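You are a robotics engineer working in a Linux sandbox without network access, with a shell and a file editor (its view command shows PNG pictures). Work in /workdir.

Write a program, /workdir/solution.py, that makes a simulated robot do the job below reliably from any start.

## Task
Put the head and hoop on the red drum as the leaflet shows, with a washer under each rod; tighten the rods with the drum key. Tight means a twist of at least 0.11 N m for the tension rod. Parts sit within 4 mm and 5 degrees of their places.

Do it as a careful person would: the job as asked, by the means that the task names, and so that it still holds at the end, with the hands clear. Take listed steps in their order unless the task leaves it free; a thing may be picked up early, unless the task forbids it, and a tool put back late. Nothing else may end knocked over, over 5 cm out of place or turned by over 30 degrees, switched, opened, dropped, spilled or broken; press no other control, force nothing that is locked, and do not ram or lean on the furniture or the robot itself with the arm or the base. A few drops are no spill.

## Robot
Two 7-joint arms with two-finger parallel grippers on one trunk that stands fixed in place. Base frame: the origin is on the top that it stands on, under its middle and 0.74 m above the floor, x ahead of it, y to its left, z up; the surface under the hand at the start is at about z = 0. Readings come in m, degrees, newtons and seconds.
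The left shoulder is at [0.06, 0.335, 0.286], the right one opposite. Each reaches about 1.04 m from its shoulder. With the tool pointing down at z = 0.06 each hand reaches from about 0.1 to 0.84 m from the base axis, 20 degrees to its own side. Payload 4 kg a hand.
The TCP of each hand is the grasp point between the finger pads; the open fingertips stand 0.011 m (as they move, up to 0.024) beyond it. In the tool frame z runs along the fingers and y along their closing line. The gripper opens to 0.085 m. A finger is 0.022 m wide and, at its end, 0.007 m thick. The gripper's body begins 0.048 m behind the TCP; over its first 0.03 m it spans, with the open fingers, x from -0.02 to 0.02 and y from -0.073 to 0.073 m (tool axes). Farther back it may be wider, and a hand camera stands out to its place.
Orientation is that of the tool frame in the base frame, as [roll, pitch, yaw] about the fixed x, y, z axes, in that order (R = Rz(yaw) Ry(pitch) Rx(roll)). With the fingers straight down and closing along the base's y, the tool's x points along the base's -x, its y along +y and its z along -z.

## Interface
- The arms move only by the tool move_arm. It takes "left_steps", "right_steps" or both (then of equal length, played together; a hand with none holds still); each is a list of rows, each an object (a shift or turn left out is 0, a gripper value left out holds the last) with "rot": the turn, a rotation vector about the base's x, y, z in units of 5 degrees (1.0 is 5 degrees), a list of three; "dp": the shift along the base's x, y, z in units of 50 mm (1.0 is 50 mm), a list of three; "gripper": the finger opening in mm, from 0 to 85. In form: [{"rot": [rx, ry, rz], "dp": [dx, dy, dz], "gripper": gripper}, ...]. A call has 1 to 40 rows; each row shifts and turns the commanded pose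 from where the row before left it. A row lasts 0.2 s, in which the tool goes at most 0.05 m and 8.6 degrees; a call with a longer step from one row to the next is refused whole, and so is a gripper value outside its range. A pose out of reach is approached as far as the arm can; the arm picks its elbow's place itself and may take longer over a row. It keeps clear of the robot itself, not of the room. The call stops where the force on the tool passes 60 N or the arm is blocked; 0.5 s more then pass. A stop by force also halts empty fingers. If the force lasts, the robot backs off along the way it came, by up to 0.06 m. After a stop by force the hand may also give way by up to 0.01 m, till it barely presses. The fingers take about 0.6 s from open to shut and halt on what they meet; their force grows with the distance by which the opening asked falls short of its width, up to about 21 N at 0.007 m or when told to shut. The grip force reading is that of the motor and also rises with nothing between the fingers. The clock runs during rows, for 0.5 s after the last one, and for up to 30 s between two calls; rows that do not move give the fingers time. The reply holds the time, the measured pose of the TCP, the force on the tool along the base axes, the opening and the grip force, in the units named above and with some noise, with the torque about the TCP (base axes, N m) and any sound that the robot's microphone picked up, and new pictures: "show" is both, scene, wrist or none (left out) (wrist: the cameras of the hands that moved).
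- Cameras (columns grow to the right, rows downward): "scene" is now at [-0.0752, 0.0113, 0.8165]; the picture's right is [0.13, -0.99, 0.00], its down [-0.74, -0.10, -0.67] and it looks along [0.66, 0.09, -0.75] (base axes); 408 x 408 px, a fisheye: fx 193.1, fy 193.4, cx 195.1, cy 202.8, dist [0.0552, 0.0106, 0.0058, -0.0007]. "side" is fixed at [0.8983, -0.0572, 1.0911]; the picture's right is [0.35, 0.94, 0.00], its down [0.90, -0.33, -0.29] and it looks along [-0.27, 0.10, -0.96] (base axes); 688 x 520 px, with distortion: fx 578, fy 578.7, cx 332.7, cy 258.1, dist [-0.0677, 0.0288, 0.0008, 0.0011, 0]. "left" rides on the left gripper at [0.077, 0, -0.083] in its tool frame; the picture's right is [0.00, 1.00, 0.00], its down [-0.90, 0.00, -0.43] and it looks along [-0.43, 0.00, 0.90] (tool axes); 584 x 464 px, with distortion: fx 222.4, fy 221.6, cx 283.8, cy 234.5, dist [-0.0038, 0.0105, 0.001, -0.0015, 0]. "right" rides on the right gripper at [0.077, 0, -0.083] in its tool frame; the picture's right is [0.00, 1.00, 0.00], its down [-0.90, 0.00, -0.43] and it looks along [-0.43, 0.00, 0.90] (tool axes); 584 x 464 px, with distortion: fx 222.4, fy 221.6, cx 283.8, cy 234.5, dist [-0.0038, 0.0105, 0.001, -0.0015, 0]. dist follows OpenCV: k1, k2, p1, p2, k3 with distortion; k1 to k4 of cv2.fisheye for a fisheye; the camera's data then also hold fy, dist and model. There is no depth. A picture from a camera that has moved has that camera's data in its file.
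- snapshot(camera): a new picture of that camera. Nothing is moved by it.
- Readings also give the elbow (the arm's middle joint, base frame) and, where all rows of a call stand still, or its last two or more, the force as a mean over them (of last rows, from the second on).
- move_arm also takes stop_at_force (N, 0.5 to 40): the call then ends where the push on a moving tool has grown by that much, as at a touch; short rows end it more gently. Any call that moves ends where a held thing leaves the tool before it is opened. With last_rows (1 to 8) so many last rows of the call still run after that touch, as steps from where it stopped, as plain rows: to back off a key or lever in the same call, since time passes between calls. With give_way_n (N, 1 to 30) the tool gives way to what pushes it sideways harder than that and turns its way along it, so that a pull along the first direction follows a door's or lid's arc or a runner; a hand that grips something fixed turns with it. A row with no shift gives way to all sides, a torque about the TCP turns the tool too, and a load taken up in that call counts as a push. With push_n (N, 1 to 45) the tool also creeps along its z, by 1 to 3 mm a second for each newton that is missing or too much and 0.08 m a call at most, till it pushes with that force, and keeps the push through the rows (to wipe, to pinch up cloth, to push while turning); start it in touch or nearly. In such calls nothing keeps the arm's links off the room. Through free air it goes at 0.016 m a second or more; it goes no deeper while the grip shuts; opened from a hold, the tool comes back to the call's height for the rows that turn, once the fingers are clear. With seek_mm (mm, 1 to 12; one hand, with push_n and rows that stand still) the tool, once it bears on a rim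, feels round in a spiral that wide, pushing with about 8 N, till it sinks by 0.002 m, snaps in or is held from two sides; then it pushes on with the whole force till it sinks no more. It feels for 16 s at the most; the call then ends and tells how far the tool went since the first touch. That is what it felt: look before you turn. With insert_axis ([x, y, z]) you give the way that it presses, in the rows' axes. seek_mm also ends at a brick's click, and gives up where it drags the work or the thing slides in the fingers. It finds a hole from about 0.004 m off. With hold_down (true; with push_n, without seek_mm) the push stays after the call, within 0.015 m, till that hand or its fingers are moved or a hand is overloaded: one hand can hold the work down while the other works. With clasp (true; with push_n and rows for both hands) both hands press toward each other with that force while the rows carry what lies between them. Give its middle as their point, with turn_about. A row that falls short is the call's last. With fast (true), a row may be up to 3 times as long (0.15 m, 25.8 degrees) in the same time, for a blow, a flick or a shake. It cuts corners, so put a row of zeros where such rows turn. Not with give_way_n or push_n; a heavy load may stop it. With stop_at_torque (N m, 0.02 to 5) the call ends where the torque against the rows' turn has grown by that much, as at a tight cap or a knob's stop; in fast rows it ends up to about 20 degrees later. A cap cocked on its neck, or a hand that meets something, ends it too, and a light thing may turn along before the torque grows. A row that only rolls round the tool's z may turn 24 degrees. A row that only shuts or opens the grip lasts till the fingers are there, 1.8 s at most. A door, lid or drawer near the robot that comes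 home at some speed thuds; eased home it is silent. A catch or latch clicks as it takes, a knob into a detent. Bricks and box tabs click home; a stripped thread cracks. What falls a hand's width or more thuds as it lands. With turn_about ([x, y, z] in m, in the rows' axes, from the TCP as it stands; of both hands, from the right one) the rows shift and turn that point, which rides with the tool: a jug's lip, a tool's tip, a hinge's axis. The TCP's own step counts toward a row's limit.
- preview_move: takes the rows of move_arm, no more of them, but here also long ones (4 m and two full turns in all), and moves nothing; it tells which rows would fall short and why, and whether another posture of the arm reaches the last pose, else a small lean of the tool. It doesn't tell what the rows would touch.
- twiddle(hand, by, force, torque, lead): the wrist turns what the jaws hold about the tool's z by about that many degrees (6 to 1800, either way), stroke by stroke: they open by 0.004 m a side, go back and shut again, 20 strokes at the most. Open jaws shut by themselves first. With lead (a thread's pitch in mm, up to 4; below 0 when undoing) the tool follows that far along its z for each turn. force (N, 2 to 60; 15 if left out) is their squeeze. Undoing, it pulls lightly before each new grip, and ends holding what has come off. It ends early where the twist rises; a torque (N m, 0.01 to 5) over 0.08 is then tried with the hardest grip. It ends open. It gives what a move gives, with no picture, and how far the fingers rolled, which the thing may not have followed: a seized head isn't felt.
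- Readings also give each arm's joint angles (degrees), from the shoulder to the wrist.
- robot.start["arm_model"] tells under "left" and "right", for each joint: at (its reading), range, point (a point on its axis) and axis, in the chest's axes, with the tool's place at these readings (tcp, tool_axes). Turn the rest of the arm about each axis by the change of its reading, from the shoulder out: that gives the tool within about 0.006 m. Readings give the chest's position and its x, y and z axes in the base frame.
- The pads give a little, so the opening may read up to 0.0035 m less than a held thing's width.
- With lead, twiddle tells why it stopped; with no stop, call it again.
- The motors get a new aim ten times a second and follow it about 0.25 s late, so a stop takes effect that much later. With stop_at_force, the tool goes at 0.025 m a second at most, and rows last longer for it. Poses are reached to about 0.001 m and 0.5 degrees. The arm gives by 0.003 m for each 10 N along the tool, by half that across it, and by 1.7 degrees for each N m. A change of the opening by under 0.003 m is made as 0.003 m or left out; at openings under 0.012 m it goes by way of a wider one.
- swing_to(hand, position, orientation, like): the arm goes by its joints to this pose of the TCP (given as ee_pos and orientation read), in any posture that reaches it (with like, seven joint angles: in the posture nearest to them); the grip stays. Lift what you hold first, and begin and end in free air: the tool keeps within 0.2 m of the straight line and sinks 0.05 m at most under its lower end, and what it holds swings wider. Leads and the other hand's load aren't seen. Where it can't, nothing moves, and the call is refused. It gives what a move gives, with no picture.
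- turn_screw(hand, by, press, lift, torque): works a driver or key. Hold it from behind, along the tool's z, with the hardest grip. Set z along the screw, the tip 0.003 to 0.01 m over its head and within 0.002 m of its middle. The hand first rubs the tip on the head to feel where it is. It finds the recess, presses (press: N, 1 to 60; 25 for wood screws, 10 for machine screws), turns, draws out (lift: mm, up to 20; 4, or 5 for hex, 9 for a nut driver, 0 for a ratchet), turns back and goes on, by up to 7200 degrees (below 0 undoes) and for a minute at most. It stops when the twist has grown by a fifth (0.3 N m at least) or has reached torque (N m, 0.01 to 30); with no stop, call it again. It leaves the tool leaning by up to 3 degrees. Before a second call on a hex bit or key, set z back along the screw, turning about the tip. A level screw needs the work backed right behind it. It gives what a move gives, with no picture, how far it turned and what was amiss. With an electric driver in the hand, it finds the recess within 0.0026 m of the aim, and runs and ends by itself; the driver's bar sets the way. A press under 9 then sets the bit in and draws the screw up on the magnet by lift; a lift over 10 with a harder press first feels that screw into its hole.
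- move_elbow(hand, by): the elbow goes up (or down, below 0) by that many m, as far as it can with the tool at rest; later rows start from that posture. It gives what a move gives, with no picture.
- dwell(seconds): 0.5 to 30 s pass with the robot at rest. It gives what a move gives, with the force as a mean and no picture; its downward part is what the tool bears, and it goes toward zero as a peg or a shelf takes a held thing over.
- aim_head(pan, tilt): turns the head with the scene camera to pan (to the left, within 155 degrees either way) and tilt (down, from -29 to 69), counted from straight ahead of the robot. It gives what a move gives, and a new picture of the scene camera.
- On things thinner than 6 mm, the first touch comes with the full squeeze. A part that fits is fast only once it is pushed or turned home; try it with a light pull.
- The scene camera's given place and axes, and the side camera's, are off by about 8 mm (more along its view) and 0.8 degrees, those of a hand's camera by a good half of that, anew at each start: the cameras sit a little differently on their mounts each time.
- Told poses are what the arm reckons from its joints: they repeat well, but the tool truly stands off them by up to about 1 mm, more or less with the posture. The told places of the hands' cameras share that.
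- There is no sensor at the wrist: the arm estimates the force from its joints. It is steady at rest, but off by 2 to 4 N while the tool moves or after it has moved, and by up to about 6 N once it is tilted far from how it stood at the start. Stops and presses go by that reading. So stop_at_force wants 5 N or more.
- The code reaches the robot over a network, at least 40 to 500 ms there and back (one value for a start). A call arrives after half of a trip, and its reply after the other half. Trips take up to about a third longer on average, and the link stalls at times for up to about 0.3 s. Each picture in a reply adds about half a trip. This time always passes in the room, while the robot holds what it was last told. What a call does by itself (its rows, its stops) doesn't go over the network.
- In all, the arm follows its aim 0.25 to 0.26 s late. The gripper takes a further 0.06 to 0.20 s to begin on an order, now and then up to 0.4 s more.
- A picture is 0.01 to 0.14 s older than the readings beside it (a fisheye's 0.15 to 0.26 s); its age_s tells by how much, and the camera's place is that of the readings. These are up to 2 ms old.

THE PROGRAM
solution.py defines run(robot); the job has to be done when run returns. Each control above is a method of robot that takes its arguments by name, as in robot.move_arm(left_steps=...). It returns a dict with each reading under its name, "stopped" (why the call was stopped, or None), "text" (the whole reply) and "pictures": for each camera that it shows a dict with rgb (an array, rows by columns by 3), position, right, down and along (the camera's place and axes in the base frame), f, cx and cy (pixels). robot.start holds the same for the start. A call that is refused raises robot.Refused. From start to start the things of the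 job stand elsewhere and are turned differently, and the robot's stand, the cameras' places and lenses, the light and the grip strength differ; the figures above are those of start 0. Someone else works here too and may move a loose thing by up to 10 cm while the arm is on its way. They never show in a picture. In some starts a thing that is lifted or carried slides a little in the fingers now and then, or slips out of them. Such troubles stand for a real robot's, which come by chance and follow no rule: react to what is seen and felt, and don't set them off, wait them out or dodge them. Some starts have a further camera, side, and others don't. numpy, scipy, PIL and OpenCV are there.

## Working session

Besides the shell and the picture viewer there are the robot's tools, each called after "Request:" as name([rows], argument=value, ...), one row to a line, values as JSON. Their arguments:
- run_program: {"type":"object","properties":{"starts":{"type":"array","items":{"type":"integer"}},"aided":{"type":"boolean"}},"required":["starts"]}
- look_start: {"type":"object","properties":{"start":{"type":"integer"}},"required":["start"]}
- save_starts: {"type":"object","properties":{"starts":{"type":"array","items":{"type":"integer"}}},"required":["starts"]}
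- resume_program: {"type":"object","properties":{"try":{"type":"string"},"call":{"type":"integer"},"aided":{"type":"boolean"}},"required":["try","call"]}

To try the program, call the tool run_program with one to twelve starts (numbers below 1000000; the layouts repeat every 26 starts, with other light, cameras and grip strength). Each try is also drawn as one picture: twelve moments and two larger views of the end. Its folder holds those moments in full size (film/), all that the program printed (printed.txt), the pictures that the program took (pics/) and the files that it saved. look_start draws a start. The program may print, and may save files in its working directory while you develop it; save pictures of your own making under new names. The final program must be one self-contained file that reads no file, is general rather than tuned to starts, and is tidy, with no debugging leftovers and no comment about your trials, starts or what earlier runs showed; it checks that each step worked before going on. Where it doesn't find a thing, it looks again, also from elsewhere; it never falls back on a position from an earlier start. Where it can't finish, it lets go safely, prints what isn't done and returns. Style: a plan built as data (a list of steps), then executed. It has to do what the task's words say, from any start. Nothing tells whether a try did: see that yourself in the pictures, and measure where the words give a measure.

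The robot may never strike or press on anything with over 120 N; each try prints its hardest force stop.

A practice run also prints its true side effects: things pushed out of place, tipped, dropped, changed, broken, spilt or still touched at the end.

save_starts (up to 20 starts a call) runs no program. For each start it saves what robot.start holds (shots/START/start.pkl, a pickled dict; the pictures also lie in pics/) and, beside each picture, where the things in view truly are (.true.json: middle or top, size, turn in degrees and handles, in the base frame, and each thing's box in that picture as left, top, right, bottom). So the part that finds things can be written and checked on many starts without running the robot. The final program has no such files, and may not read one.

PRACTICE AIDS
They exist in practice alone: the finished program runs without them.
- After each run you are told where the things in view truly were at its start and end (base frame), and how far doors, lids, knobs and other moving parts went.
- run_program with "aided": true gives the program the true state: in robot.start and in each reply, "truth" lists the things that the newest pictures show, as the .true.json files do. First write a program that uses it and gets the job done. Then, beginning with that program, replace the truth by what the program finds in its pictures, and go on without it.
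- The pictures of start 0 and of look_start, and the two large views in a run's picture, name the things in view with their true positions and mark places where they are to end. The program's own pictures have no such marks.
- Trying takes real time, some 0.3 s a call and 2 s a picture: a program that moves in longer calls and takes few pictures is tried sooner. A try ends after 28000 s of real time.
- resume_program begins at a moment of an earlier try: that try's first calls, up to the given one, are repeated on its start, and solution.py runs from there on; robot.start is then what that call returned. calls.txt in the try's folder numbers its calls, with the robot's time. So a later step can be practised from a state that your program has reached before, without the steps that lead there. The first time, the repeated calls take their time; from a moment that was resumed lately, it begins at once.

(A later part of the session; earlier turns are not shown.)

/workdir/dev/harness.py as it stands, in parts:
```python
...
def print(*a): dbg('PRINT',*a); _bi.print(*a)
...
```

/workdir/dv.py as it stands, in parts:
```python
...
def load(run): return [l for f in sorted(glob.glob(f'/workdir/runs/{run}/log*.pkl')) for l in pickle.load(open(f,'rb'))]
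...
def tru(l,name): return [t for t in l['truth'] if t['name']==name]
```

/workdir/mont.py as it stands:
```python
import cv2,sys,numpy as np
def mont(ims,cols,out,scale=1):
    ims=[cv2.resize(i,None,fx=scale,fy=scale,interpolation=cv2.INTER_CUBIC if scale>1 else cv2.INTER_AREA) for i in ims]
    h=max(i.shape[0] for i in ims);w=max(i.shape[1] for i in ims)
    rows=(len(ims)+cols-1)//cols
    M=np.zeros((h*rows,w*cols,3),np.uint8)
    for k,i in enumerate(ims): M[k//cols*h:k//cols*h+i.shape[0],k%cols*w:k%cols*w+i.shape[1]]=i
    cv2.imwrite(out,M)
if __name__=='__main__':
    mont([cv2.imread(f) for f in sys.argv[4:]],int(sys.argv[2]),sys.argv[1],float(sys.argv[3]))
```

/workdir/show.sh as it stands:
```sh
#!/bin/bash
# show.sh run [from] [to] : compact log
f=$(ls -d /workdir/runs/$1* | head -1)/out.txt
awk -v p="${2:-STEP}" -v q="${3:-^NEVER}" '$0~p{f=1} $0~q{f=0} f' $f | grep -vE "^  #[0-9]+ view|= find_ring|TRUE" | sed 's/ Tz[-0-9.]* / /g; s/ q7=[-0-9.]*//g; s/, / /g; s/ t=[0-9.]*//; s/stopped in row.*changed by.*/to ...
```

```bash
cd /workdir && grep -B7 "did not get there" runs/043_start26/out.txt | head -9 | cut -c1-330; echo; grep -B4 "did not get there" runs/043_start32/out.txt | head -6 | cut -c1-330; echo; W=170 ./show.sh 043_start36 "STEP 8 " "RETRIEVE" | tail -16; echo; W=170 ./show.sh 043_start33 "GOT rod foot .499.5" "RETRIEVE rod right real 958" | head -24
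```

```text
  #271 view 80 left
  #272 t=525.0 11 l [560.6, 101.9, 191.9] [-179.8, -25.4, -25.0] F[-1.1, -0.4, 2.3] Tz0.35 w85.3 q7=-31.4 
  #273 view 81 left
  #274 t=528.3 10 l [403.0, 106.3, 192.8] [-179.5, -25.5, -33.5] F[-0.9, 0.6, 1.2] Tz0.17 w85.3 q7=-29.9 
  #275 view 82 left
  #276 t=532.3 13 l [450.2, 419.8, 280.7] [-179.9, -0.1, -0.3] F[-0.6, 0.2, 1.9] Tz0.12 w85.3 q7=-1.1 
  #277 t=536.6 16 r [297.2, -248.5, 169.3] [-179.7, -25.3, 59.3] F[0.8, -0.3, 1.3] Tz0.18 w85.3 q7=108.0 >> right hand out of reach, approached as far as the arm can: row 13 (row 13: joint 4 at its end (1 is at the sho
PRINT rod 1: the right hand did not get there
--

  #271 view 82 left
  #272 t=465.1 9 l [217.7, 158.5, 312.3] [-179.7, -25.4, -8.0] F[1.8, 1.4, 1.7] Tz-0.25 w85.3 q7=-5.7 
  #273 view 83 left
  #274 t=469.2 15 l [281.6, 249.3, 190.1] [-179.7, -25.3, -60.5] F[1.7, 0.9, 0.6] Tz-0.22 w85.3 q7=102.8 >> left hand out of reach, approached as far as the arm can: row 11 (row 11: joint 4 at its end (1 is at the shou
PRINT rod 1: the left hand did not get there
--

  #131 3 r [499.6 111.3 156.6] [179.9 -10.2 93.3] F[1.4 -0.1 -0.8] w14.0 
   = bare_ear [500.7 111.0 94.0] d[-0.7 -1.6] match 0.57 view 44
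  #133 5 r [500.5 111.1 130.9] [180.0 -10.1 93.3] F[1.0 0.4 1.7] w0.0 >> stopped in row 5 (right hand): the held thing left the tool; the commanded pose is now the measur
  #134 3 r [500.3 110.7 132.6] [179.9 -10.2 93.3] F[1.3 1.0 -0.7] w0.0 >> stopped in row 3 (right hand): the held thing left the tool; the commanded pose is now the measu
  #135 3 r [500.3 110.9 131.6] [179.9 -10.1 93.3] F[1.1 1.2 -0.9] w0.0 
  #136 5 r [500.6 110.9 131.2] [180.0 -10.1 93.3] F[1.1 1.1 -0.2] w0.0 >> touch
PRINT washer 1: the washer is no longer in the fingers
  #137 1 r [500.6 110.9 131.0] [180.0 -10.1 93.3] F[0.9 1.5 -0.7] w23.9 
  #138 8 l [451.2 420.9 281.2] [-180.0 0.2 -0.2] F[-0.5 -2.7 -0.4] w41.6 r [499.7 110.5 209.3] [180.0 -10.1 93.3] F[0.4 0.5 -0.4] w23.9 
  #139 16 r [428.6 -11.9 331.3] [-179.9 -25.5 19.9] F[0.6 1.1 -0.5] w23.9 
  #141 10 r [490.9 -54.8 226.4] [-180.0 -25.4 70.8] F[0.0 0.3 1.4] w23.9 
  #143 14 r [458.4 -2.5 226.3] [-179.8 -25.3 -9.3] F[-0.1 -1.3 0.0] w23.9 
  #145 16 r [695.8 -132.9 79.0] [-180.0 -9.8 0.0] F[0.7 0.1 -0.7] w26.9 
   = washer_shape [696.6 -134.7 30.0] d[1.3 -2.5] match 0.14 view 48
  #147 4 r [646.2 -133.5 94.2] [-180.0 -9.9 0.0] F[1.6 1.0 0.2] w26.9 
   = washer_shape [691.9 -132.2 30.0] d[-3.4 -0.1] match 0.21 view 49

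GOT rod foot [499.5 0.6 262.0] w7.6 [('rod' [0.5 0.001 0.289] -120.0 0)] real 899
  #370 8 r [498.1 0.3 383.5] [179.9 -10.0 10.1] F[0.8 -2.4 1.5] w7.6 
  #371 23 r [435.2 -106.4 204.4] [-179.9 -9.9 -133.7] F[0.4 -0.4 0.5] w7.6 
  #373 3 r [420.4 -122.0 203.9] [-179.9 -9.9 -133.7] F[0.5 -0.8 -1.0] w7.6 
   = washer_on_ear [419.8 -121.6 94.0] d[-1.2 -0.4] match 0.41 view 96
  #375 4 r [420.3 -120.5 185.9] [-179.9 -9.9 -133.7] F[0.2 -0.6 0.8] w7.6 
  #376 3 r [420.6 -119.9 186.2] [-179.9 -9.9 -133.7] F[-0.1 -0.3 0.2] w7.6 
  #377 19 r [421.3 -120.1 148.1] [-179.9 -9.9 -133.7] F[0.2 -1.3 1.1] w7.6 
  #378 3 r [421.4 -121.1 146.1] [-179.9 -9.9 -133.7] F[-1.0 -1.7 1.5] w7.6 
  #379 6 r [422.0 -120.7 143.1] [-179.9 -9.8 -133.7] F[1.8 -1.3 3.4] w0.0 >> touch
PRINT rod 2: the rod is no longer in the fingers
  #380 1 r [420.9 -120.7 142.2] [-179.8 -9.8 -133.7] F[0.3 -0.5 -0.9] w23.9 
  #381 7 l [450.1 421.4 281.9] [-179.9 -0.1 0.3] F[2.1 -1.8 1.7] w30.0 r [421.3 -120.8 209.6] [179.9 -9.9 -133.7] F[0.5 -1.0 -1.1] w23.9 
  #382 27 r [427.6 -11.8 330.8] [-180.0 -25.5 19.9] F[1.3 -0.9 0.3] w23.9 
  #384 10 r [487.5 -80.0 226.8] [179.9 -26.0 68.8] F[1.8 -1.2 1.3] w23.9 
  #386 14 r [457.7 -24.7 227.3] [179.9 -25.7 -11.0] F[1.5 -0.7 -0.5] w23.9 
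  #388 12 r [450.2 -420.2 279.9] [179.7 0.1 0.1] F[0.0 -0.8 0.4] w23.9 
  #389 20 l [693.6 58.2 98.9] [179.9 -10.1 0.2] F[0.0 -1.1 -0.8] w20.0 
   = racked_rod [694.1 58.1 0.0] d[-0.5 0.5] match 0.37 view 100
  #391 4 l [692.9 57.9 84.8] [179.9 -10.1 0.2] F[0.1 -0.1 1.2] w20.0 
  #392 4 l [692.4 57.6 76.4] [179.9 -10.1 0.2] F[1.7 1.0 1.2] w20.0 
  #393 1 l [692.4 57.6 76.3] [179.9 -10.1 0.2] F[1.7 1.0 1.3] w0.0 
  #394 1 l [692.4 57.6 76.2] [179.9 -10.1 0.2] F[1.7 1.0 1.2] w20.0 
  #395 3 l [692.5 57.5 99.1] [179.9 -10.1 0.2] F[-0.5 -0.1 0.0] w20.0 
```

```bash
cd /workdir && cat > t40.py <<'EOF'
from dv import *
import sys
for r in sys.argv[1:]:
    print(r); last=None
    for i,l in enumerate(load(r)):
        T=tru(l,'drum hoop') if l['truth'] else []
        if T:
            s=(T[0]['centre'],T[0]['yaw'],T[0]['tilt'])
            if s!=last and s[0][2]>.05: print('  ',i,l['tag'],l['n'],s)
            last=s
EOF
python3 t40.py 043_start26 043_start31; W=200 ./show.sh 043_start26 "STEP 6 " "STEP 7 " | tail -22
```

```text
043_start26
   32 fit_hoop_on 92 ([0.509, -0.049, 0.136], -101.0, 2)
   34 fit_hoop_on 95 ([0.512, -0.051, 0.122], -101.0, 1)
   36 fit_hoop_on 101 ([0.512, -0.05, 0.103], -101.0, 3)
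   40 fit_hoop_on 118 ([0.51, -0.05, 0.136], -100.0, 4)
   42 fit_hoop_on 121 ([0.512, -0.051, 0.121], -100.0, 3)
   44 fit_hoop_on 124 ([0.512, -0.051, 0.122], -100.0, 1)
   46 fit_hoop_on 127 ([0.513, -0.05, 0.122], -100.0, 1)
   48 fit_hoop_on 133 ([0.513, -0.051, 0.103], -100.0, 3)
   53 put_washer 154 ([0.513, -0.05, 0.103], -100.0, 3)
   57 put_washer 173 ([0.513, -0.051, 0.103], -100.0, 3)
   61 put_washer 191 ([0.514, -0.05, 0.103], -100.0, 3)
   69 put_rod 231 ([0.513, -0.051, 0.103], -100.0, 3)
043_start31
   32 fit_hoop_on 96 ([0.532, -0.064, 0.132], -178.0, 1)
   34 fit_hoop_on 99 ([0.534, -0.065, 0.123], -177.0, 1)
   36 fit_hoop_on 102 ([0.533, -0.065, 0.122], -177.0, 0)
   38 fit_hoop_on 108 ([0.532, -0.065, 0.098], -176.0, 0)
   42 fit_hoop_on 127 ([0.533, -0.064, 0.134], -178.0, 0)
   44 fit_hoop_on 130 ([0.533, -0.066, 0.122], -177.0, 1)
   45 fit_hoop_on 131 ([0.533, -0.066, 0.122], -177.0, 0)
   46 fit_hoop_on 136 ([0.532, -0.065, 0.098], -177.0, 0)
   57 put_washer 178 ([0.53, -0.064, 0.098], -178.0, 0)
   58 retrieve 180 ([0.528, -0.061, 0.104], -173.0, 3)
   = refit_hoop Spot([507.9 -49.6 122.2],0.00,[0.67 3.66])
   = find_turn (34.8 0.4434)
   = with_ears Spot([507.9 -49.6 122.2],34.80,[0.67 3.66])
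  #120 6 l [520.6 69.1 143.1] [-177.5 -14.3 -94.2] F[-0.9 12.4 -0.1] w40.0 r [504.3 -171.8 143.3] [177.6 -13.8 86.9] F[-0.2 -10.2 -0.2] w40.0 
   = refit_hoop Spot([510.3 -50.7 107.7],0.00,[-0.22 2.2])
   = find_turn (34.48 0.4096)
   = with_ears Spot([510.3 -50.7 107.7],34.48,[-0.22 2.2])
  #123 5 l [520.0 69.4 144.3] [-176.0 -14.3 -94.4] F[-0.4 12.3 -1.7] w40.0 r [504.0 -172.0 143.6] [176.0 -14.2 87.3] F[0.0 -9.8 -1.3] w40.0 
   = refit_hoop Spot([510.8 -50.8 108.4],0.00,[0.76 1.15])
   = find_turn (34.53 0.3865)
   = with_ears Spot([510.8 -50.8 108.4],34.53,[0.76 1.15])
  #126 5 l [519.8 70.1 143.2] [-175.2 -14.6 -94.5] F[-0.4 11.6 -1.3] w40.0 r [504.5 -171.3 144.4] [175.2 -13.5 87.6] F[-0.1 -10.2 -1.2] w40.0 
   = refit_hoop Spot([511.5 -49.9 108.2],0.00,[-0.3 0.83])
   = find_turn (34.74 0.4586)
   = with_ears Spot([511.5 -49.9 108.2],34.74,[-0.3 0.83])
  #129 11 l [519.8 69.5 126.3] [-175.3 -14.8 -94.6] F[-1.8 3.3 1.7] w40.0 r [504.9 -171.7 123.2] [175.2 -13.5 87.5] F[0.3 0.0 1.5] w40.0 >> touch
  #130 6 l [520.6 84.5 126.8] [-175.2 -14.8 -94.6] F[-2.2 -0.4 -0.5] w40.0 r [503.9 -186.6 123.4] [175.2 -13.6 87.4] F[-1.0 2.4 -0.4] w40.0 
  #131 4 l [520.9 84.7 177.2] [-175.2 -14.8 -94.6] F[-0.1 1.0 1.2] w40.0 r [503.8 -186.6 173.4] [175.1 -13.6 87.4] F[1.1 0.3 -1.8] w40.0 
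  #132 dwell l [520.7 84.5 176.8] [-175.3 -14.8 -94.6] F[-0.6 0.8 0.9] w40.0 r [503.6 -186.5 173.2] [175.2 -13.6 87.4] F[1.2 0.3 -1.8] w40.0 
   = resting_hoop Spot([513.3 -49.4 84.7],0.00,[0.0 0.0])
   = find_turn (34.19 0.2201)
   = with_ears Spot([513.3 -49.4 84.7],34.19,[0.0 0.0])
```

```bash
cd /workdir; ls; wc -l src/*.py dev/*.py; cat mk.sh; cat summ.sh; cat show.sh
```

```text
M019.pkl
bundle.py
cal0.npy
cal1.py
cal2.py
crop.py
dev
dv.py
id42.pkl
mk.sh
mont.py
out.txt
pics
prof.py
runs
shots
show.sh
solution.py
src
src_040
start0
summ.sh
t1.py
t10.py
t11.py
t12.py
t13.py
t14.py
t15.py
t16.py
t2.py
t20.py
t21.py
t22.py
t23.py
t24.py
t25.py
t26.py
t27.py
t28.py
t29.py
t3.py
t30.py
t31.py
t32.py
t33.py
t34.py
t35.py
t36.py
t37.py
t38.py
t39.py
t4.py
t40.py
t5.py
t6.py
t7.py
t8.py
t9.py
truth.py
v
vis.py
   160 src/a_base.py
   157 src/b_view.py
   219 src/c_rig.py
   178 src/d_find.py
   163 src/e_job.py
   247 src/f_clasp.py
   274 src/g_small.py
   264 src/h_key.py
   260 src/i_lost.py
    30 src/y_plan.py
    64 src/z_run.py
    22 dev/e1.py
    24 dev/e10.py
    30 dev/e11.py
    14 dev/e12.py
    14 dev/e13.py
    30 dev/e14.py
    35 dev/e2.py
    38 dev/e3.py
    39 dev/e4.py
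    10 dev/e5.py
    11 dev/e6.py
    17 dev/e7.py
    18 dev/e8.py
    24 dev/e9.py
    96 dev/harness.py
    92 dev/kin.py
    50 dev/lib0.py
     3 dev/r1.py
    24 dev/s1.py
    42 dev/s10.py
    35 dev/s11.py
    48 dev/s12.py
    84 dev/s13.py
    72 dev/s14.py
    11 dev/s2.py
    22 dev/s3.py
     7 dev/s4.py
    16 dev/s5.py
    17 dev/s6.py
    23 dev/s7.py
    41 dev/s8.py
    28 dev/s9.py
  3053 total
#!/bin/bash
# mk.sh [dev files...] : build solution.py
cd /workdir; cat src/*.py "$@" > solution.py; python3 -c "import ast;ast.parse(open('/workdir/solution.py').read())"
#!/bin/bash
# summ.sh RUN : troubles per start
for d in /workdir/runs/$1_start*; do echo "== ${d##*/} last: $(grep ^STEP $d/out.txt | tail -1)"; grep -E "^PRINT|^GAVEUP|Error|^FAIL" $d/out.txt | cut -c1-150; grep HELD $d/out.txt | awk '{gsub(/[][,]/,""); if ($3*$3+$4*$4+$5*$5>6 || $7>2) print "   ",$0}'; done
#!/bin/bash
# show.sh run [from] [to] : compact log
f=$(ls -d /workdir/runs/$1* | head -1)/out.txt
awk -v p="${2:-STEP}" -v q="${3:-^NEVER}" '$0~p{f=1} $0~q{f=0} f' $f | grep -vE "^  #[0-9]+ view|= find_ring|TRUE" | sed 's/ Tz[-0-9.]* / /g; s/ q7=[-0-9.]*//g; s/, / /g; s/ t=[0-9.]*//; s/stopped in row.*changed by.*/touch/; s/d(rad tan)=/d/; s/d(rad,tan)=/d/' | cut -c1-${W:-170}
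```

```bash
cd /workdir; cat src/a_base.py src/b_view.py src/c_rig.py
```

```text
"""Assemble the red drum: head, hoop, four washers, four rods, then tighten with the key.

Lengths are in metres and angles in degrees, in the robot's base frame. Everything is
found with the two hand cameras, by fitting outlines of the parts to the pictures.
"""
from dataclasses import dataclass
from itertools import product

import cv2
import numpy as np
from scipy.ndimage import gaussian_filter1d
from scipy.optimize import least_squares, minimize
from scipy.spatial.transform import Rotation

UP = np.array([0.0, 0.0, 1.0])

# The robot.
CAMERA_AT, CAMERA_PITCH = np.array([0.077, 0.0, -0.083]), 25.5
FINGER_HALF, WIDE_OPEN = 0.011, 0.085
WRIST, REACH, WRIST_END = 0.309, 0.729, 170.0
CRUISE, USUAL_POSTURE = 0.21, [-35, 20, -30, 80, 10, 80, 0]

# Shapes of the parts. A (radius, height) pair is a circular edge, measured from the part's foot.
SHELL_RIM = ((0.1000, 0.0965), (0.0918, 0.0965))
SHELL_RADIUS, SHELL_TOP = 0.100, 0.100
LUG_CIRCLE, LUG_TOP, LUG_RADIUS, LUG_MOUTH = 0.122, 0.063, 0.0082, 0.0038
HEAD_RING, HEAD_LINE, HEAD_TALL, HEAD_RADIUS = 0.0327, 0.0013, 0.0175, 0.1085
STAND_RADIUS, HEAD_ON_STAND, HEAD_SEAT, HOOP_SEAT, HOOP_LOOSE = 0.050, 0.060, 0.084, 0.083, 0.0847
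HOOP_LIP = (0.1092, 0.0283)
HOOP_INNER_TOP, HOOP_INNER_FOOT = (0.1040, 0.0262), (0.1040, 0.0080)
EAR_TOP, EAR_HOLE, EAR_ROUND = 0.0110, 0.0050, 0.0100
LEAFLET_FACE = np.array([(0.0, -0.21, 0.0), (0.0, 0.21, 0.0), (-0.135, 0.21, 0.265), (-0.135, -0.21, 0.265)])
RACK_TOP, RACK_HALF, RACK_ENDS, RACK_PITCH, KEY_SLOT = 0.030, 0.018, (-0.02, 0.34), 0.038, 0.315
WASHER_RADIUS, WASHER_TALL, WASHER_BORE = 0.0071, 0.008, 0.0030
ROD_LONG, ROD_SQUARE, ROD_COLLAR, ROD_SEAT, ROD_PITCH = 0.060, 0.0051, (0.00545, 0.051), 0.060, 0.00106
KEY_TALL, KEY_WING, KEY_SOCKET = 0.040, (0.046, 0.007, 0.015), 0.008
EAR_SEAT = HOOP_SEAT + EAR_TOP


class Trouble(Exception):
    """A step did not come out as it should."""


# ---------------------------------------------------------------- geometry

def heading(angle):
    """Level unit vector(s) at this angle from the base's x."""
    a = np.radians(angle)
    return np.stack([np.cos(a), np.sin(a), np.zeros_like(a)], -1)


def bearing(vector):
    return float(np.degrees(np.arctan2(vector[1], vector[0])))


def wrap(angle, period=360.0):
    return (angle + period / 2) % period - period / 2


def norm(vector):
    return float(np.linalg.norm(vector))


def level(point, z=0.0):
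    return np.array([point[0], point[1], z])


def turn(rotvec):
    return Rotation.from_rotvec(rotvec, degrees=True).as_matrix()


def rotvec(matrix):
    return Rotation.from_matrix(matrix).as_rotvec(degrees=True)


def tool_axes(camera_side, lean=0.0, toward=0.0):
    """Fingers down, the camera on the side `camera_side`, the wrist leaning `toward` a heading."""
    return turn(lean * heading(toward + 90)) @ turn(camera_side * UP) @ np.diag([1.0, -1.0, -1.0])


def side_and_lean(axes):
    """The camera's side and the lean (a level rotation vector) of tool axes."""
    across = np.cross(-UP, axes[:, 2])
    lean = across / max(norm(across), 1e-9) * np.degrees(np.arctan2(norm(across), -axes[2, 2]))
    return bearing(turn(-lean) @ axes[:, 0]), lean


@dataclass
class Pose:
    """Place and axes of a tool."""
    at: np.ndarray
    axes: np.ndarray

    @property
    def side(self):
        return side_and_lean(self.axes)[0]

    def shifted(self, shift):
        return Pose(self.at + shift, self.axes)

    def turned(self, angle, about):
        spin = turn(angle * UP)
        return Pose(about + spin @ (self.at - about), spin @ self.axes)

    def point(self, in_tool):
        return self.at + np.asarray(in_tool) @ self.axes.T


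def pose_with(in_tool, at, axes):
    """The pose that brings a point of the tool to a place."""
    return Pose(np.asarray(at, float) - axes @ in_tool, axes)


def viewpoint(eye, side, pitch=0.0):
    """The camera at `eye`, looking down, or by `pitch` back toward its fingers."""
    return pose_with(CAMERA_AT, eye, tool_axes(side, pitch - CAMERA_PITCH, side))


def fingertip(opening):
    """How far the fingertips stand beyond the TCP at this opening."""
    return 0.011 + 0.95 * (np.sqrt(0.05715 ** 2 - (opening / 2 - 0.0049) ** 2) - 0.043)


# An outline is an array of rows (x, y, z, tx, ty, tz): points on edges, with their tangents.

def arc(radius, z, count=90, start=0.0, end=360.0, centre=(0.0, 0.0)):
    angles = start + (end - start) * (np.arange(count) + 0.5) / count
    return np.hstack([level(centre, z) + radius * heading(angles), heading(angles + 90)])


def segment(a, b, count=8):
    a, b = np.array(a, float), np.array(b, float)
    points = a + np.outer((np.arange(count) + 0.5) / count, b - a)
    return np.hstack([points, np.tile((b - a) / norm(b - a), (count, 1))])


def post(eye, radius, low, high):
    """The edges of an upright cylinder, as seen from `eye`."""
    toward = bearing(eye)
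    sides = [segment(foot + low * UP, foot + high * UP, int((high - low) / 0.0015))
             for foot in radius * heading(toward + np.array([90, -90]))]
    return np.vstack([arc(radius, high, 28), arc(radius, low, 14, toward - 90, toward + 90), *sides])


def block(eye, size, top, rounding):
    """The silhouette of an upright box with rounded edges, as seen from `eye`."""
    half, centre, edges = np.diag(np.array(size) / 2 - rounding), (top - size[2] / 2) * UP, []
    for k, s, t in product(range(3), (1, -1), (1, -1)):
        along, a, b = half[k], s * half[k - 1], t * half[k - 2]
        sight = eye - centre - a - b
        if (sight @ a) * (sight @ b) < 0:
            out = np.cross(along, sight)
            middle = centre + a + b + rounding * out / norm(out) * np.sign(out @ (a + b))
            edges.append(segment(middle - along, middle + along, 5 + int(size[k] / 0.004)))
    return np.vstack(edges)


def placed(outline, origin, yaw=0.0, tilt=(0.0, 0.0)):
    axes = turn([tilt[0], tilt[1], 0.0]) @ turn(yaw * UP)
    return np.hstack([outline[:, :3] @ axes.T + origin, outline[:, 3:] @ axes.T])


# ---------------------------------------------------------------- pictures

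def sample(image, pixels):
    flat = pixels.reshape(-1, 2).astype(np.float32)
    padded = np.resize(flat, (-(-len(flat) // 512), 512, 2))
    values = cv2.remap(image, padded, None, cv2.INTER_LINEAR, borderMode=cv2.BORDER_REPLICATE)
    return values.reshape(-1, *image.shape[2:])[:len(flat)].reshape(pixels.shape[:-1] + image.shape[2:])


class View:
    """A hand camera's picture with the place it was taken from."""

    def __init__(self, picture, pose, opening, mount):
        self.picture, self.pose, self.opening = picture, pose, opening
        self.rgb = picture["rgb"].astype(np.float32)
        self.log = np.log(self.rgb + 15)
        told = np.array([picture["right"], picture["down"], picture["along"]], float).T
        self.told = np.array(picture["position"], float), Rotation.from_matrix(told).as_matrix()
        self.tensors = {}
        self.remount(mount)
        self.open_sight = self.outside_gripper()

    def remount(self, mount):
        """Correct the told camera pose by a shift and a turn (rad) in the camera's axes."""
        self.mount, (place, axes) = mount, self.told
        self.eye = place + axes @ mount[:3]
        self.frame = axes @ Rotation.from_rotvec(mount[3:]).as_matrix()

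    def project(self, points):
        c = (points - self.eye) @ self.frame
        depth = np.maximum(c[..., 2], 1e-3)
        x, y = np.clip(c[..., 0] / depth, -3, 3), np.clip(c[..., 1] / depth, -3, 3)
        k1, k2, p1, p2, k3 = self.picture["dist"]
        r2 = x * x + y * y
        flat = np.minimum(r2, 3.2)
        gain = 1 + flat * (k1 + flat * (k2 + flat * k3))
        u = x * gain + 2 * p1 * x * y + p2 * (r2 + 2 * x * x)
        v = y * gain + p1 * (r2 + 2 * y * y) + 2 * p2 * x * y
        p = self.picture
        return np.stack([p["f"] * u + p["cx"], p["fy"] * v + p["cy"]], -1)

    def outside_gripper(self):
        """Mask of the pixels that the hand's own gripper leaves free."""
        half, tip = self.opening / 2, fingertip(self.opening)
        finger = [(0.0125, half - 0.001, tip + 0.001), (0.0125, half + 0.009, tip + 0.001),
                  (0.0135, half - 0.001, tip - 0.04), (0.0135, half + 0.014, tip - 0.03)]
        links = [(0.02, half, tip - 0.04), (0.015, half + 0.022, tip - 0.036), (0.012, half / 2 + 0.044, -0.03),
                 (0.012, half / 2 + 0.044, -0.065), (0.02, 0.011, -0.056), (0.02, 0.03, -0.07)]
        palm = [(0.019, 0.0, -0.05), (0.019, 0.03, -0.05), (0.035, 0.0, -0.078), (0.035, 0.03, -0.078)]
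        mask = np.zeros(self.rgb.shape[:2], np.uint8)
        mask[4:-4, 4:-4] = 1
        for corners in (finger, links, palm):
            for side in (1, -1):
                body = np.array([(x * s, y * side, z) for x, y, z in corners for s in (1, -1)])
                pixels = self.project(self.pose.point(body)).astype(np.int32)
                cv2.fillConvexPoly(mask, cv2.convexHull(pixels), 0)
        return cv2.erode(mask, np.ones((3, 3), np.uint8)).astype(np.float32)

    def sees(self, points):
        return sample(self.open_sight, self.project(points)) > 0.99

    def trace(self, outline):
        """Pixels of an outline and its unit normals in the picture."""
        pixels = self.project(outline[..., :3])
        along = self.project(outline[..., :3] + 2e-4 * outline[..., 3:]) - pixels
        along /= np.linalg.norm(along, axis=-1, keepdims=True) + 1e-12
        return pixels, np.stack([along[..., 1], -along[..., 0]], -1)

    def tensor(self, blur):
        """Colour structure tensor, scaled so that faint and strong edges count nearly alike."""
        if blur not in self.tensors:
            smooth = cv2.GaussianBlur(self.log, (0, 0), blur)
            gx, gy = (cv2.Scharr(smooth, -1, *d) * (blur + 0.7) / 32 for d in ((1, 0), (0, 1)))
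            parts = np.dstack([(gx * gx).sum(2), (gx * gy).sum(2), (gy * gy).sum(2)])
            size = np.sqrt(parts[..., 0] + parts[..., 2])
            floor = 0.04 + 0.6 * cv2.dilate(size, np.ones((3, 3), np.uint8))
            self.tensors[blur] = parts / ((size + 1e-4) * floor)[..., None] * self.open_sight[..., None]
        return self.tensors[blur]

    def edges(self, outline, blur=0.7):
        """For each outline point, about 1 on an edge that runs its way, and 0 on average elsewhere."""
        pixels, n = self.trace(outline)
        t = sample(self.tensor(blur), pixels)
        across = t[..., 0] * n[..., 0] ** 2 + 2 * t[..., 1] * n[..., 0] * n[..., 1] + t[..., 2] * n[..., 1] ** 2
        whole = t[..., 0] + t[..., 2]
        return across * (across / (whole + 1e-6)) ** 2 - 0.31 * whole

    def colours(self, points):
        return sample(self.rgb, self.project(points))

    def dark_line(self, outline, reach, width):
        """Where a dark line of this width crosses the outline's normals, within `reach` pixels."""
        pixels, normals = self.trace(outline)
        depth = np.median((outline[:, :3] - self.eye) @ self.frame[:, 2])
        blur = np.clip(2.0 * self.picture["f"] * width / depth, 3.5, 10.0)
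        steps = np.arange(-reach - 6, reach + 6.01, 0.25)
        across = sample(self.log.mean(2), pixels[:, None] + normals[:, None] * steps[:, None])
        ridge = gaussian_filter1d(across, blur, axis=1, order=2, mode="nearest") * blur ** 2
        rows, best = np.arange(len(ridge)), ridge[:, 26:-26].argmax(1) + 26
        a, b, c = (ridge[rows, best + k] for k in (-1, 0, 1))
        offset = steps[best] + 0.125 * (a - c) / np.minimum(a - 2 * b + c, -1e-9)
        good = self.sees(outline[:, :3]) & (abs(offset) < reach - 0.6) & (b > 0.01)
        return pixels + normals * offset[:, None], normals, good


def agreement(views, outline_in, blur=0.7):
    """Mean edge response of `outline_in(view)` over the points that the views see."""
    total, count = 0.0, 0
    for view in views:
        outline = outline_in(view)
        total += view.edges(outline, blur).sum()
        count += view.sees(outline[:, :3]).sum()
    return total / max(count, 1)


def fit(views, model, guess, steps, blurs=(1.5, 0.7)):
    """Move `guess` so that the outlines `model(values, view)` lie on edges; also give the match."""
    values, steps = np.array(guess, float), np.array(steps, float)
    for blur in blurs:
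        def cost(change):
            moved = values + change * steps
            return -sum(view.edges(model(moved, view), blur).sum() for view in views)
        simplex = np.vstack([np.zeros(len(values)), np.eye(len(values)) * blur])
        found = minimize(cost, simplex[0], method="Nelder-Mead",
                         options={"initial_simplex": simplex, "xatol": 0.03, "fatol": 0.02, "maxfev": 500})
        values = values + found.x * steps
    return values, agreement(views, lambda view: model(values, view))


def grid(centre, reach, step, z=0.0):
    """Level grid of points within `reach` (one value, or one each for x and y) of a centre."""
    rx, ry = np.broadcast_to(reach, 2)
    xs, ys = (np.arange(-round(r / step), round(r / step) + 1) * step for r in (rx, ry))
    return level(centre, z) + np.stack(np.meshgrid(xs, ys, [0.0], indexing="ij"), -1).reshape(-1, 3)


def search(views, outline, origins, blur, count=1):
    """The origins, well apart and best first, at which an outline meets the most edges."""
    shifts = np.hstack([origins, np.zeros_like(origins)])
    scores = np.concatenate([sum(view.edges(outline + part[:, None], blur).sum(1) for view in views)
                             for part in np.array_split(shifts, -(-len(shifts) // 500))])
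    best = []
    for _ in range(count):
        best.append(origins[scores.argmax()])
        scores[np.linalg.norm(origins - best[-1], axis=1) < 0.012] = -np.inf
    return best


def unhidden(outline, view, centre, discs):
    """The outline without the points that level discs (radius, z) around `centre` hide from a view."""
    points, keep = outline[:, :3], np.ones(len(outline), bool)
    for radius, z in discs:
        crossing = points + (view.eye - points) * ((z - points[:, 2]) / (view.eye[2] - points[:, 2]))[:, None]
        keep &= (points[:, 2] > z - 0.0005) | (np.linalg.norm(crossing[:, :2] - centre[:2], axis=1) > radius)
    return outline[keep]


# ---------------------------------------------------------------- room and arms

def gripper_points(opening):
    """Points on the hull of a gripper and its camera, in the tool's axes."""
    half, tip = opening / 2, fingertip(opening)
    knuckle = 0.0635 + 0.225 * half
    profile = [(0.011, half, tip), (0.011, half + 0.007, tip), (0.011, half, tip - 0.012),
               (0.011, half + 0.008, tip - 0.012), (0.011, half, tip - 0.024), (0.0135, half + 0.012, tip - 0.024),
               (0.0135, half + 0.018, tip - 0.038), (0.0195, half + 0.004, tip - 0.042),
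               (0.0195, half + 0.004, tip - 0.056), (0.0195, half / 2 + 0.04, -0.042),
               (0.02, 0.0, -0.048), (0.02, 0.015, -0.048), (0.02, 0.03, -0.048), (0.02, knuckle, -0.06),
               (0.038, 0.0, -0.078), (0.032, 0.03, -0.078), (0.02, knuckle, -0.078),
               (0.045, 0.0, -0.14), (0.032, 0.032, -0.14)]
    hull = [(x * s, y * side, z) for x, y, z in profile for s in (1, 0, -1) for side in (1, -1)]
    camera = [(x, y, z) for x, z in ((0.058, -0.09), (0.096, -0.072), (0.107, -0.095)) for y in (-0.022, 0, 0.022)]
    return np.array(hull + camera)


def from_post(points, centre, radius, top):
    """Distance of points from an upright cylinder; below 0 inside it."""
    out, up = np.linalg.norm(points[..., :2] - centre[:2], axis=-1) - radius, points[..., 2] - top
    return np.hypot(np.maximum(out, 0), np.maximum(up, 0)) + np.minimum(np.maximum(out, up), 0)


def from_box(points, centre, edges):
    """Distance of points from a box with these three edges; below 0 inside it."""
    sizes = np.linalg.norm(edges, axis=1)
    beyond = abs((points - centre) @ edges.T) / sizes - sizes / 2
    return np.linalg.norm(np.maximum(beyond, 0), axis=-1) + np.minimum(beyond.max(-1), 0)


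def between(start, end, step, step_turn, extra_turn=0.0):
    """Poses from `start` to `end`; the turn about the vertical may go the long way round."""
    (side0, lean0), (side1, lean1) = side_and_lean(start.axes), side_and_lean(end.axes)
    swing = wrap(side1 - side0) + extra_turn
    count = int(np.ceil(max(norm(end.at - start.at) / step, np.hypot(swing, 1.3 * norm(lean1 - lean0)) / step_turn, 1)))
    return [Pose(start.at + (end.at - start.at) * u, turn(lean0 + (lean1 - lean0) * u) @ tool_axes(side0 + swing * u))
            for u in np.arange(1, count + 1) / count]


def row(shift=(0.0, 0.0, 0.0), spin=(0.0, 0.0, 0.0)):
    return {"dp": [float(x) / 0.05 for x in shift], "rot": [float(x) / 5 for x in spin]}


class Rig:
    """The robot, with its newest readings."""

    def __init__(self, robot):
        self.robot, self.readings = robot, robot.start
        self.left, self.right = self.hands = [Hand(self, name) for name in ("left", "right")]

    def call(self, control, **arguments):
        try:
            self.readings = getattr(self.robot, control)(**arguments)
        except self.robot.Refused as refusal:
            raise Trouble(f"the robot refused a move ({refusal})") from refusal
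        for hand in self.hands:
            hand.check_aim()
        return self.readings["stopped"]

    def play(self, paths, opening=None, **options):
        """Take each hand through its poses, in step; tell why it stopped early, if it did."""
        count = max(map(len, paths.values()))
        for first in range(0, count, 40):
            steps = {}
            for hand, poses in paths.items():
                poses = [hand.aim] + (poses + poses[-1:] * count)[first:min(first + 40, count)]
                if norm(poses[1].at - poses[0].at) > 0.049:
                    raise Trouble(f"the {hand.name} hand fell behind on its way")
                rows = [row(b.at - a.at, rotvec(b.axes @ a.axes.T)) for a, b in zip(poses, poses[1:])]
                if opening is not None:
                    rows[0]["gripper"] = 1000 * min(opening, WIDE_OPEN)
                steps[hand.name + "_steps"], hand.aim = rows, poses[-1]
            stopped = self.call("move_arm", **steps, **options)
            if stopped:
                for hand in paths:
                    hand.aim = hand.pose
                return stopped
        return None

    def move(self, goals, step=0.04, opening=None, **options):
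        paths = {hand: between(hand.aim, goal, step, 8.0) for hand, goal in goals.items()}
        return self.play(paths, opening, **options)


class Hand:
    """One arm with its gripper and camera."""

    def __init__(self, rig, name):
        self.rig, self.name, self.outward = rig, name, 1 if name == "left" else -1
        model, chest = rig.readings["arm_model"][name], np.array(rig.readings["chest position"])
        self.zero, self.limits = np.array(model["at"]), np.array(model["range"])[:, 1]
        self.pivots, self.hinges = np.array(model["point"]) + chest, np.array(model["axis"])
        self.hinges /= np.linalg.norm(self.hinges, axis=1, keepdims=True)
        self.home = Pose(np.array(model["tcp"]) + chest, Rotation.from_matrix(np.array(model["tool_axes"]).T).as_matrix())
        self.shoulder = self.pivots[1]
        self.mount, self.braced = np.zeros(6), False
        self.aim = self.pose

    def read(self, what):
        return np.array(self.rig.readings[f"{self.name}_{what}"], float)

    @property
    def pose(self):
        return Pose(self.read("ee_pos"), Rotation.from_euler("xyz", self.read("orientation"), degrees=True).as_matrix())

    @property
    def opening(self):
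        return float(self.read("grip_width"))

    @property
    def wrist(self):
        """The last joint's angle, counted so that it grows as the tool rolls clockwise."""
        return self.outward * float(self.read("joint angles")[6])

    def check_aim(self):
        """Rows count from the commanded pose, which the robot resets where the arm fell short of it."""
        pose = self.pose
        if norm(pose.at - self.aim.at) > (0.015 if self.braced else 0.005) or norm(rotvec(pose.axes @ self.aim.axes.T)) > 2.5:
            self.aim = pose

    def spare_reach(self, pose):
        return REACH - norm(pose.at - WRIST * pose.axes[:, 2] - self.shoulder)

    def within_reach(self, pose):
        """The pose, drawn level toward the shoulder as far as needed."""
        wrist = pose.at - WRIST * pose.axes[:, 2] - self.shoulder
        excess = norm(wrist[:2]) - np.sqrt(max(REACH ** 2 - wrist[2] ** 2, 0.0))
        return pose.shifted(-max(excess, 0.0) * heading(bearing(wrist)))

    def wrist_angles(self, poses):
        """The last joint's angle at each pose of a path, foreseen from the arm's model."""
        q, angles = self.read("joint angles"), []
        for pose in poses:
            for _ in range(3):
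                spin, shift, pivots, hinges = np.eye(3), np.zeros(3), [], []
                for pivot, hinge, joint in zip(self.pivots, self.hinges, turn(self.hinges * (q - self.zero)[:, None])):
                    pivots.append(spin @ pivot + shift)
                    hinges.append(spin @ hinge)
                    shift, spin = shift + spin @ (pivot - joint @ pivot), spin @ joint
                at, hinges = spin @ self.home.at + shift, np.array(hinges)
                error = np.r_[pose.at - at, 0.3 * np.radians(rotvec(pose.axes @ (spin @ self.home.axes).T))]
                jacobian = np.vstack([np.cross(hinges, at - pivots).T, 0.3 * hinges.T])
                q = q + np.degrees(jacobian.T @ np.linalg.solve(jacobian @ jacobian.T + 1e-4 * np.eye(6), error))
                q[3] = max(q[3], 3.0)
            angles.append(q[6])
        return np.array(angles)

    def route(self, goal, height=0.0, then=()):
        """Up to `height`, across, and down to the goal, turning the way that the wrist allows."""
        start = self.aim
        height = height if norm(level(goal.at - start.at)) > 0.065 or abs(wrap(goal.side - start.side)) > 15 else min(height, max(start.at[2], goal.at[2]))
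        rise, over = (pose.shifted(max(height - pose.at[2], 0.0) * UP) for pose in (start, goal))
        up = between(start, rise, 0.03, 8.0) + [rise] if rise.at[2] > start.at[2] + 0.001 else []
        down = [over] + between(over, goal, 0.025, 8.0) if over.at[2] > goal.at[2] + 0.001 else []
        ways = [[self.within_reach(pose) for pose in up + between(rise, over, 0.04, 8.0, extra) + down]
                for extra in (0.0, 360.0, -360.0) if abs(wrap(goal.side - start.side) + extra) < 365]
        return min(ways, key=lambda way: len(way) + 10 * max(abs(self.wrist_angles(way + list(then))).max(), 176))

    def travel(self, goal, height=0.0, opening=None, then=()):
        way = self.route(goal, height, then)
        stopped = self.rig.play({self: way + way[-1:] * 2}, opening)
        if stopped:
            raise Trouble(f"the {self.name} hand was stopped on its way ({stopped})")
        if norm(self.pose.at - way[-1].at) > 0.02:
            raise Trouble(f"the {self.name} hand did not get there")
        self.rebase()

    def rebase(self):
        """In free air, count the next rows from where the tool really is."""
        if norm(self.pose.at - self.aim.at) > 0.0012:
            self.aim = Pose(self.pose.at, self.aim.axes)

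    def move(self, goal, step=0.04, opening=None, **options):
        return self.rig.move({self: goal}, step, opening, **options)

    def rise(self, by, step=0.01, **options):
        return self.move(self.within_reach(self.aim.shifted(by * UP)), step, **options)

    def settle(self, goal, tip, within=0.0005):
        """Bring a point of the tool to its place by the readings; a small hop each time frees the joints."""
        for _ in range(3):
            error = goal.point(tip) - self.pose.point(tip)
            if norm(error[:2]) < within and abs(error[2]) < 0.001:
                break
            aim = Pose(self.aim.at + (error if norm(error) > 0.002 else 0.6 * error), goal.axes)
            hop = aim.shifted(0.002 * UP)
            self.rig.play({self: between(self.aim, hop, 0.01, 4.0) + [hop, aim]})

    def feel(self, goal, force=6.0, step=0.002):
        """Go gently toward a pose; tell whether something was touched."""
        return bool(self.move(goal, step, stop_at_force=force))

    def grip(self, opening):
        self.rig.play({self: [self.aim]}, opening)
        return self.opening

    def look(self):
        picture = self.rig.robot.snapshot(camera=self.name)["pictures"][self.name]
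        return View(picture, self.pose, self.opening, self.mount)

    def look_from(self, pose, height=CRUISE, opening=None):
        self.travel(pose, height, opening)
        return self.look()

    def park(self):
        goal = Pose(np.array([0.45, 0.42 * self.outward, 0.28]), tool_axes(0.0))
        if norm(self.aim.at - goal.at) > 0.01:
            self.travel(goal, CRUISE)

    def unwind(self):
        """Swing an arm whose shoulder is turned far round into the usual posture."""
        if abs(self.read("joint angles")[0]) > 90:
            goal = Pose(np.array([0.50, 0.42 * self.outward, 0.38]), tool_axes(0.0))
            self.travel(goal, goal.at[2])
            self.rig.call("swing_to", hand=self.name, position=goal.at.tolist(), orientation=[180, 0, 0], like=USUAL_POSTURE)
            self.aim = self.pose
```

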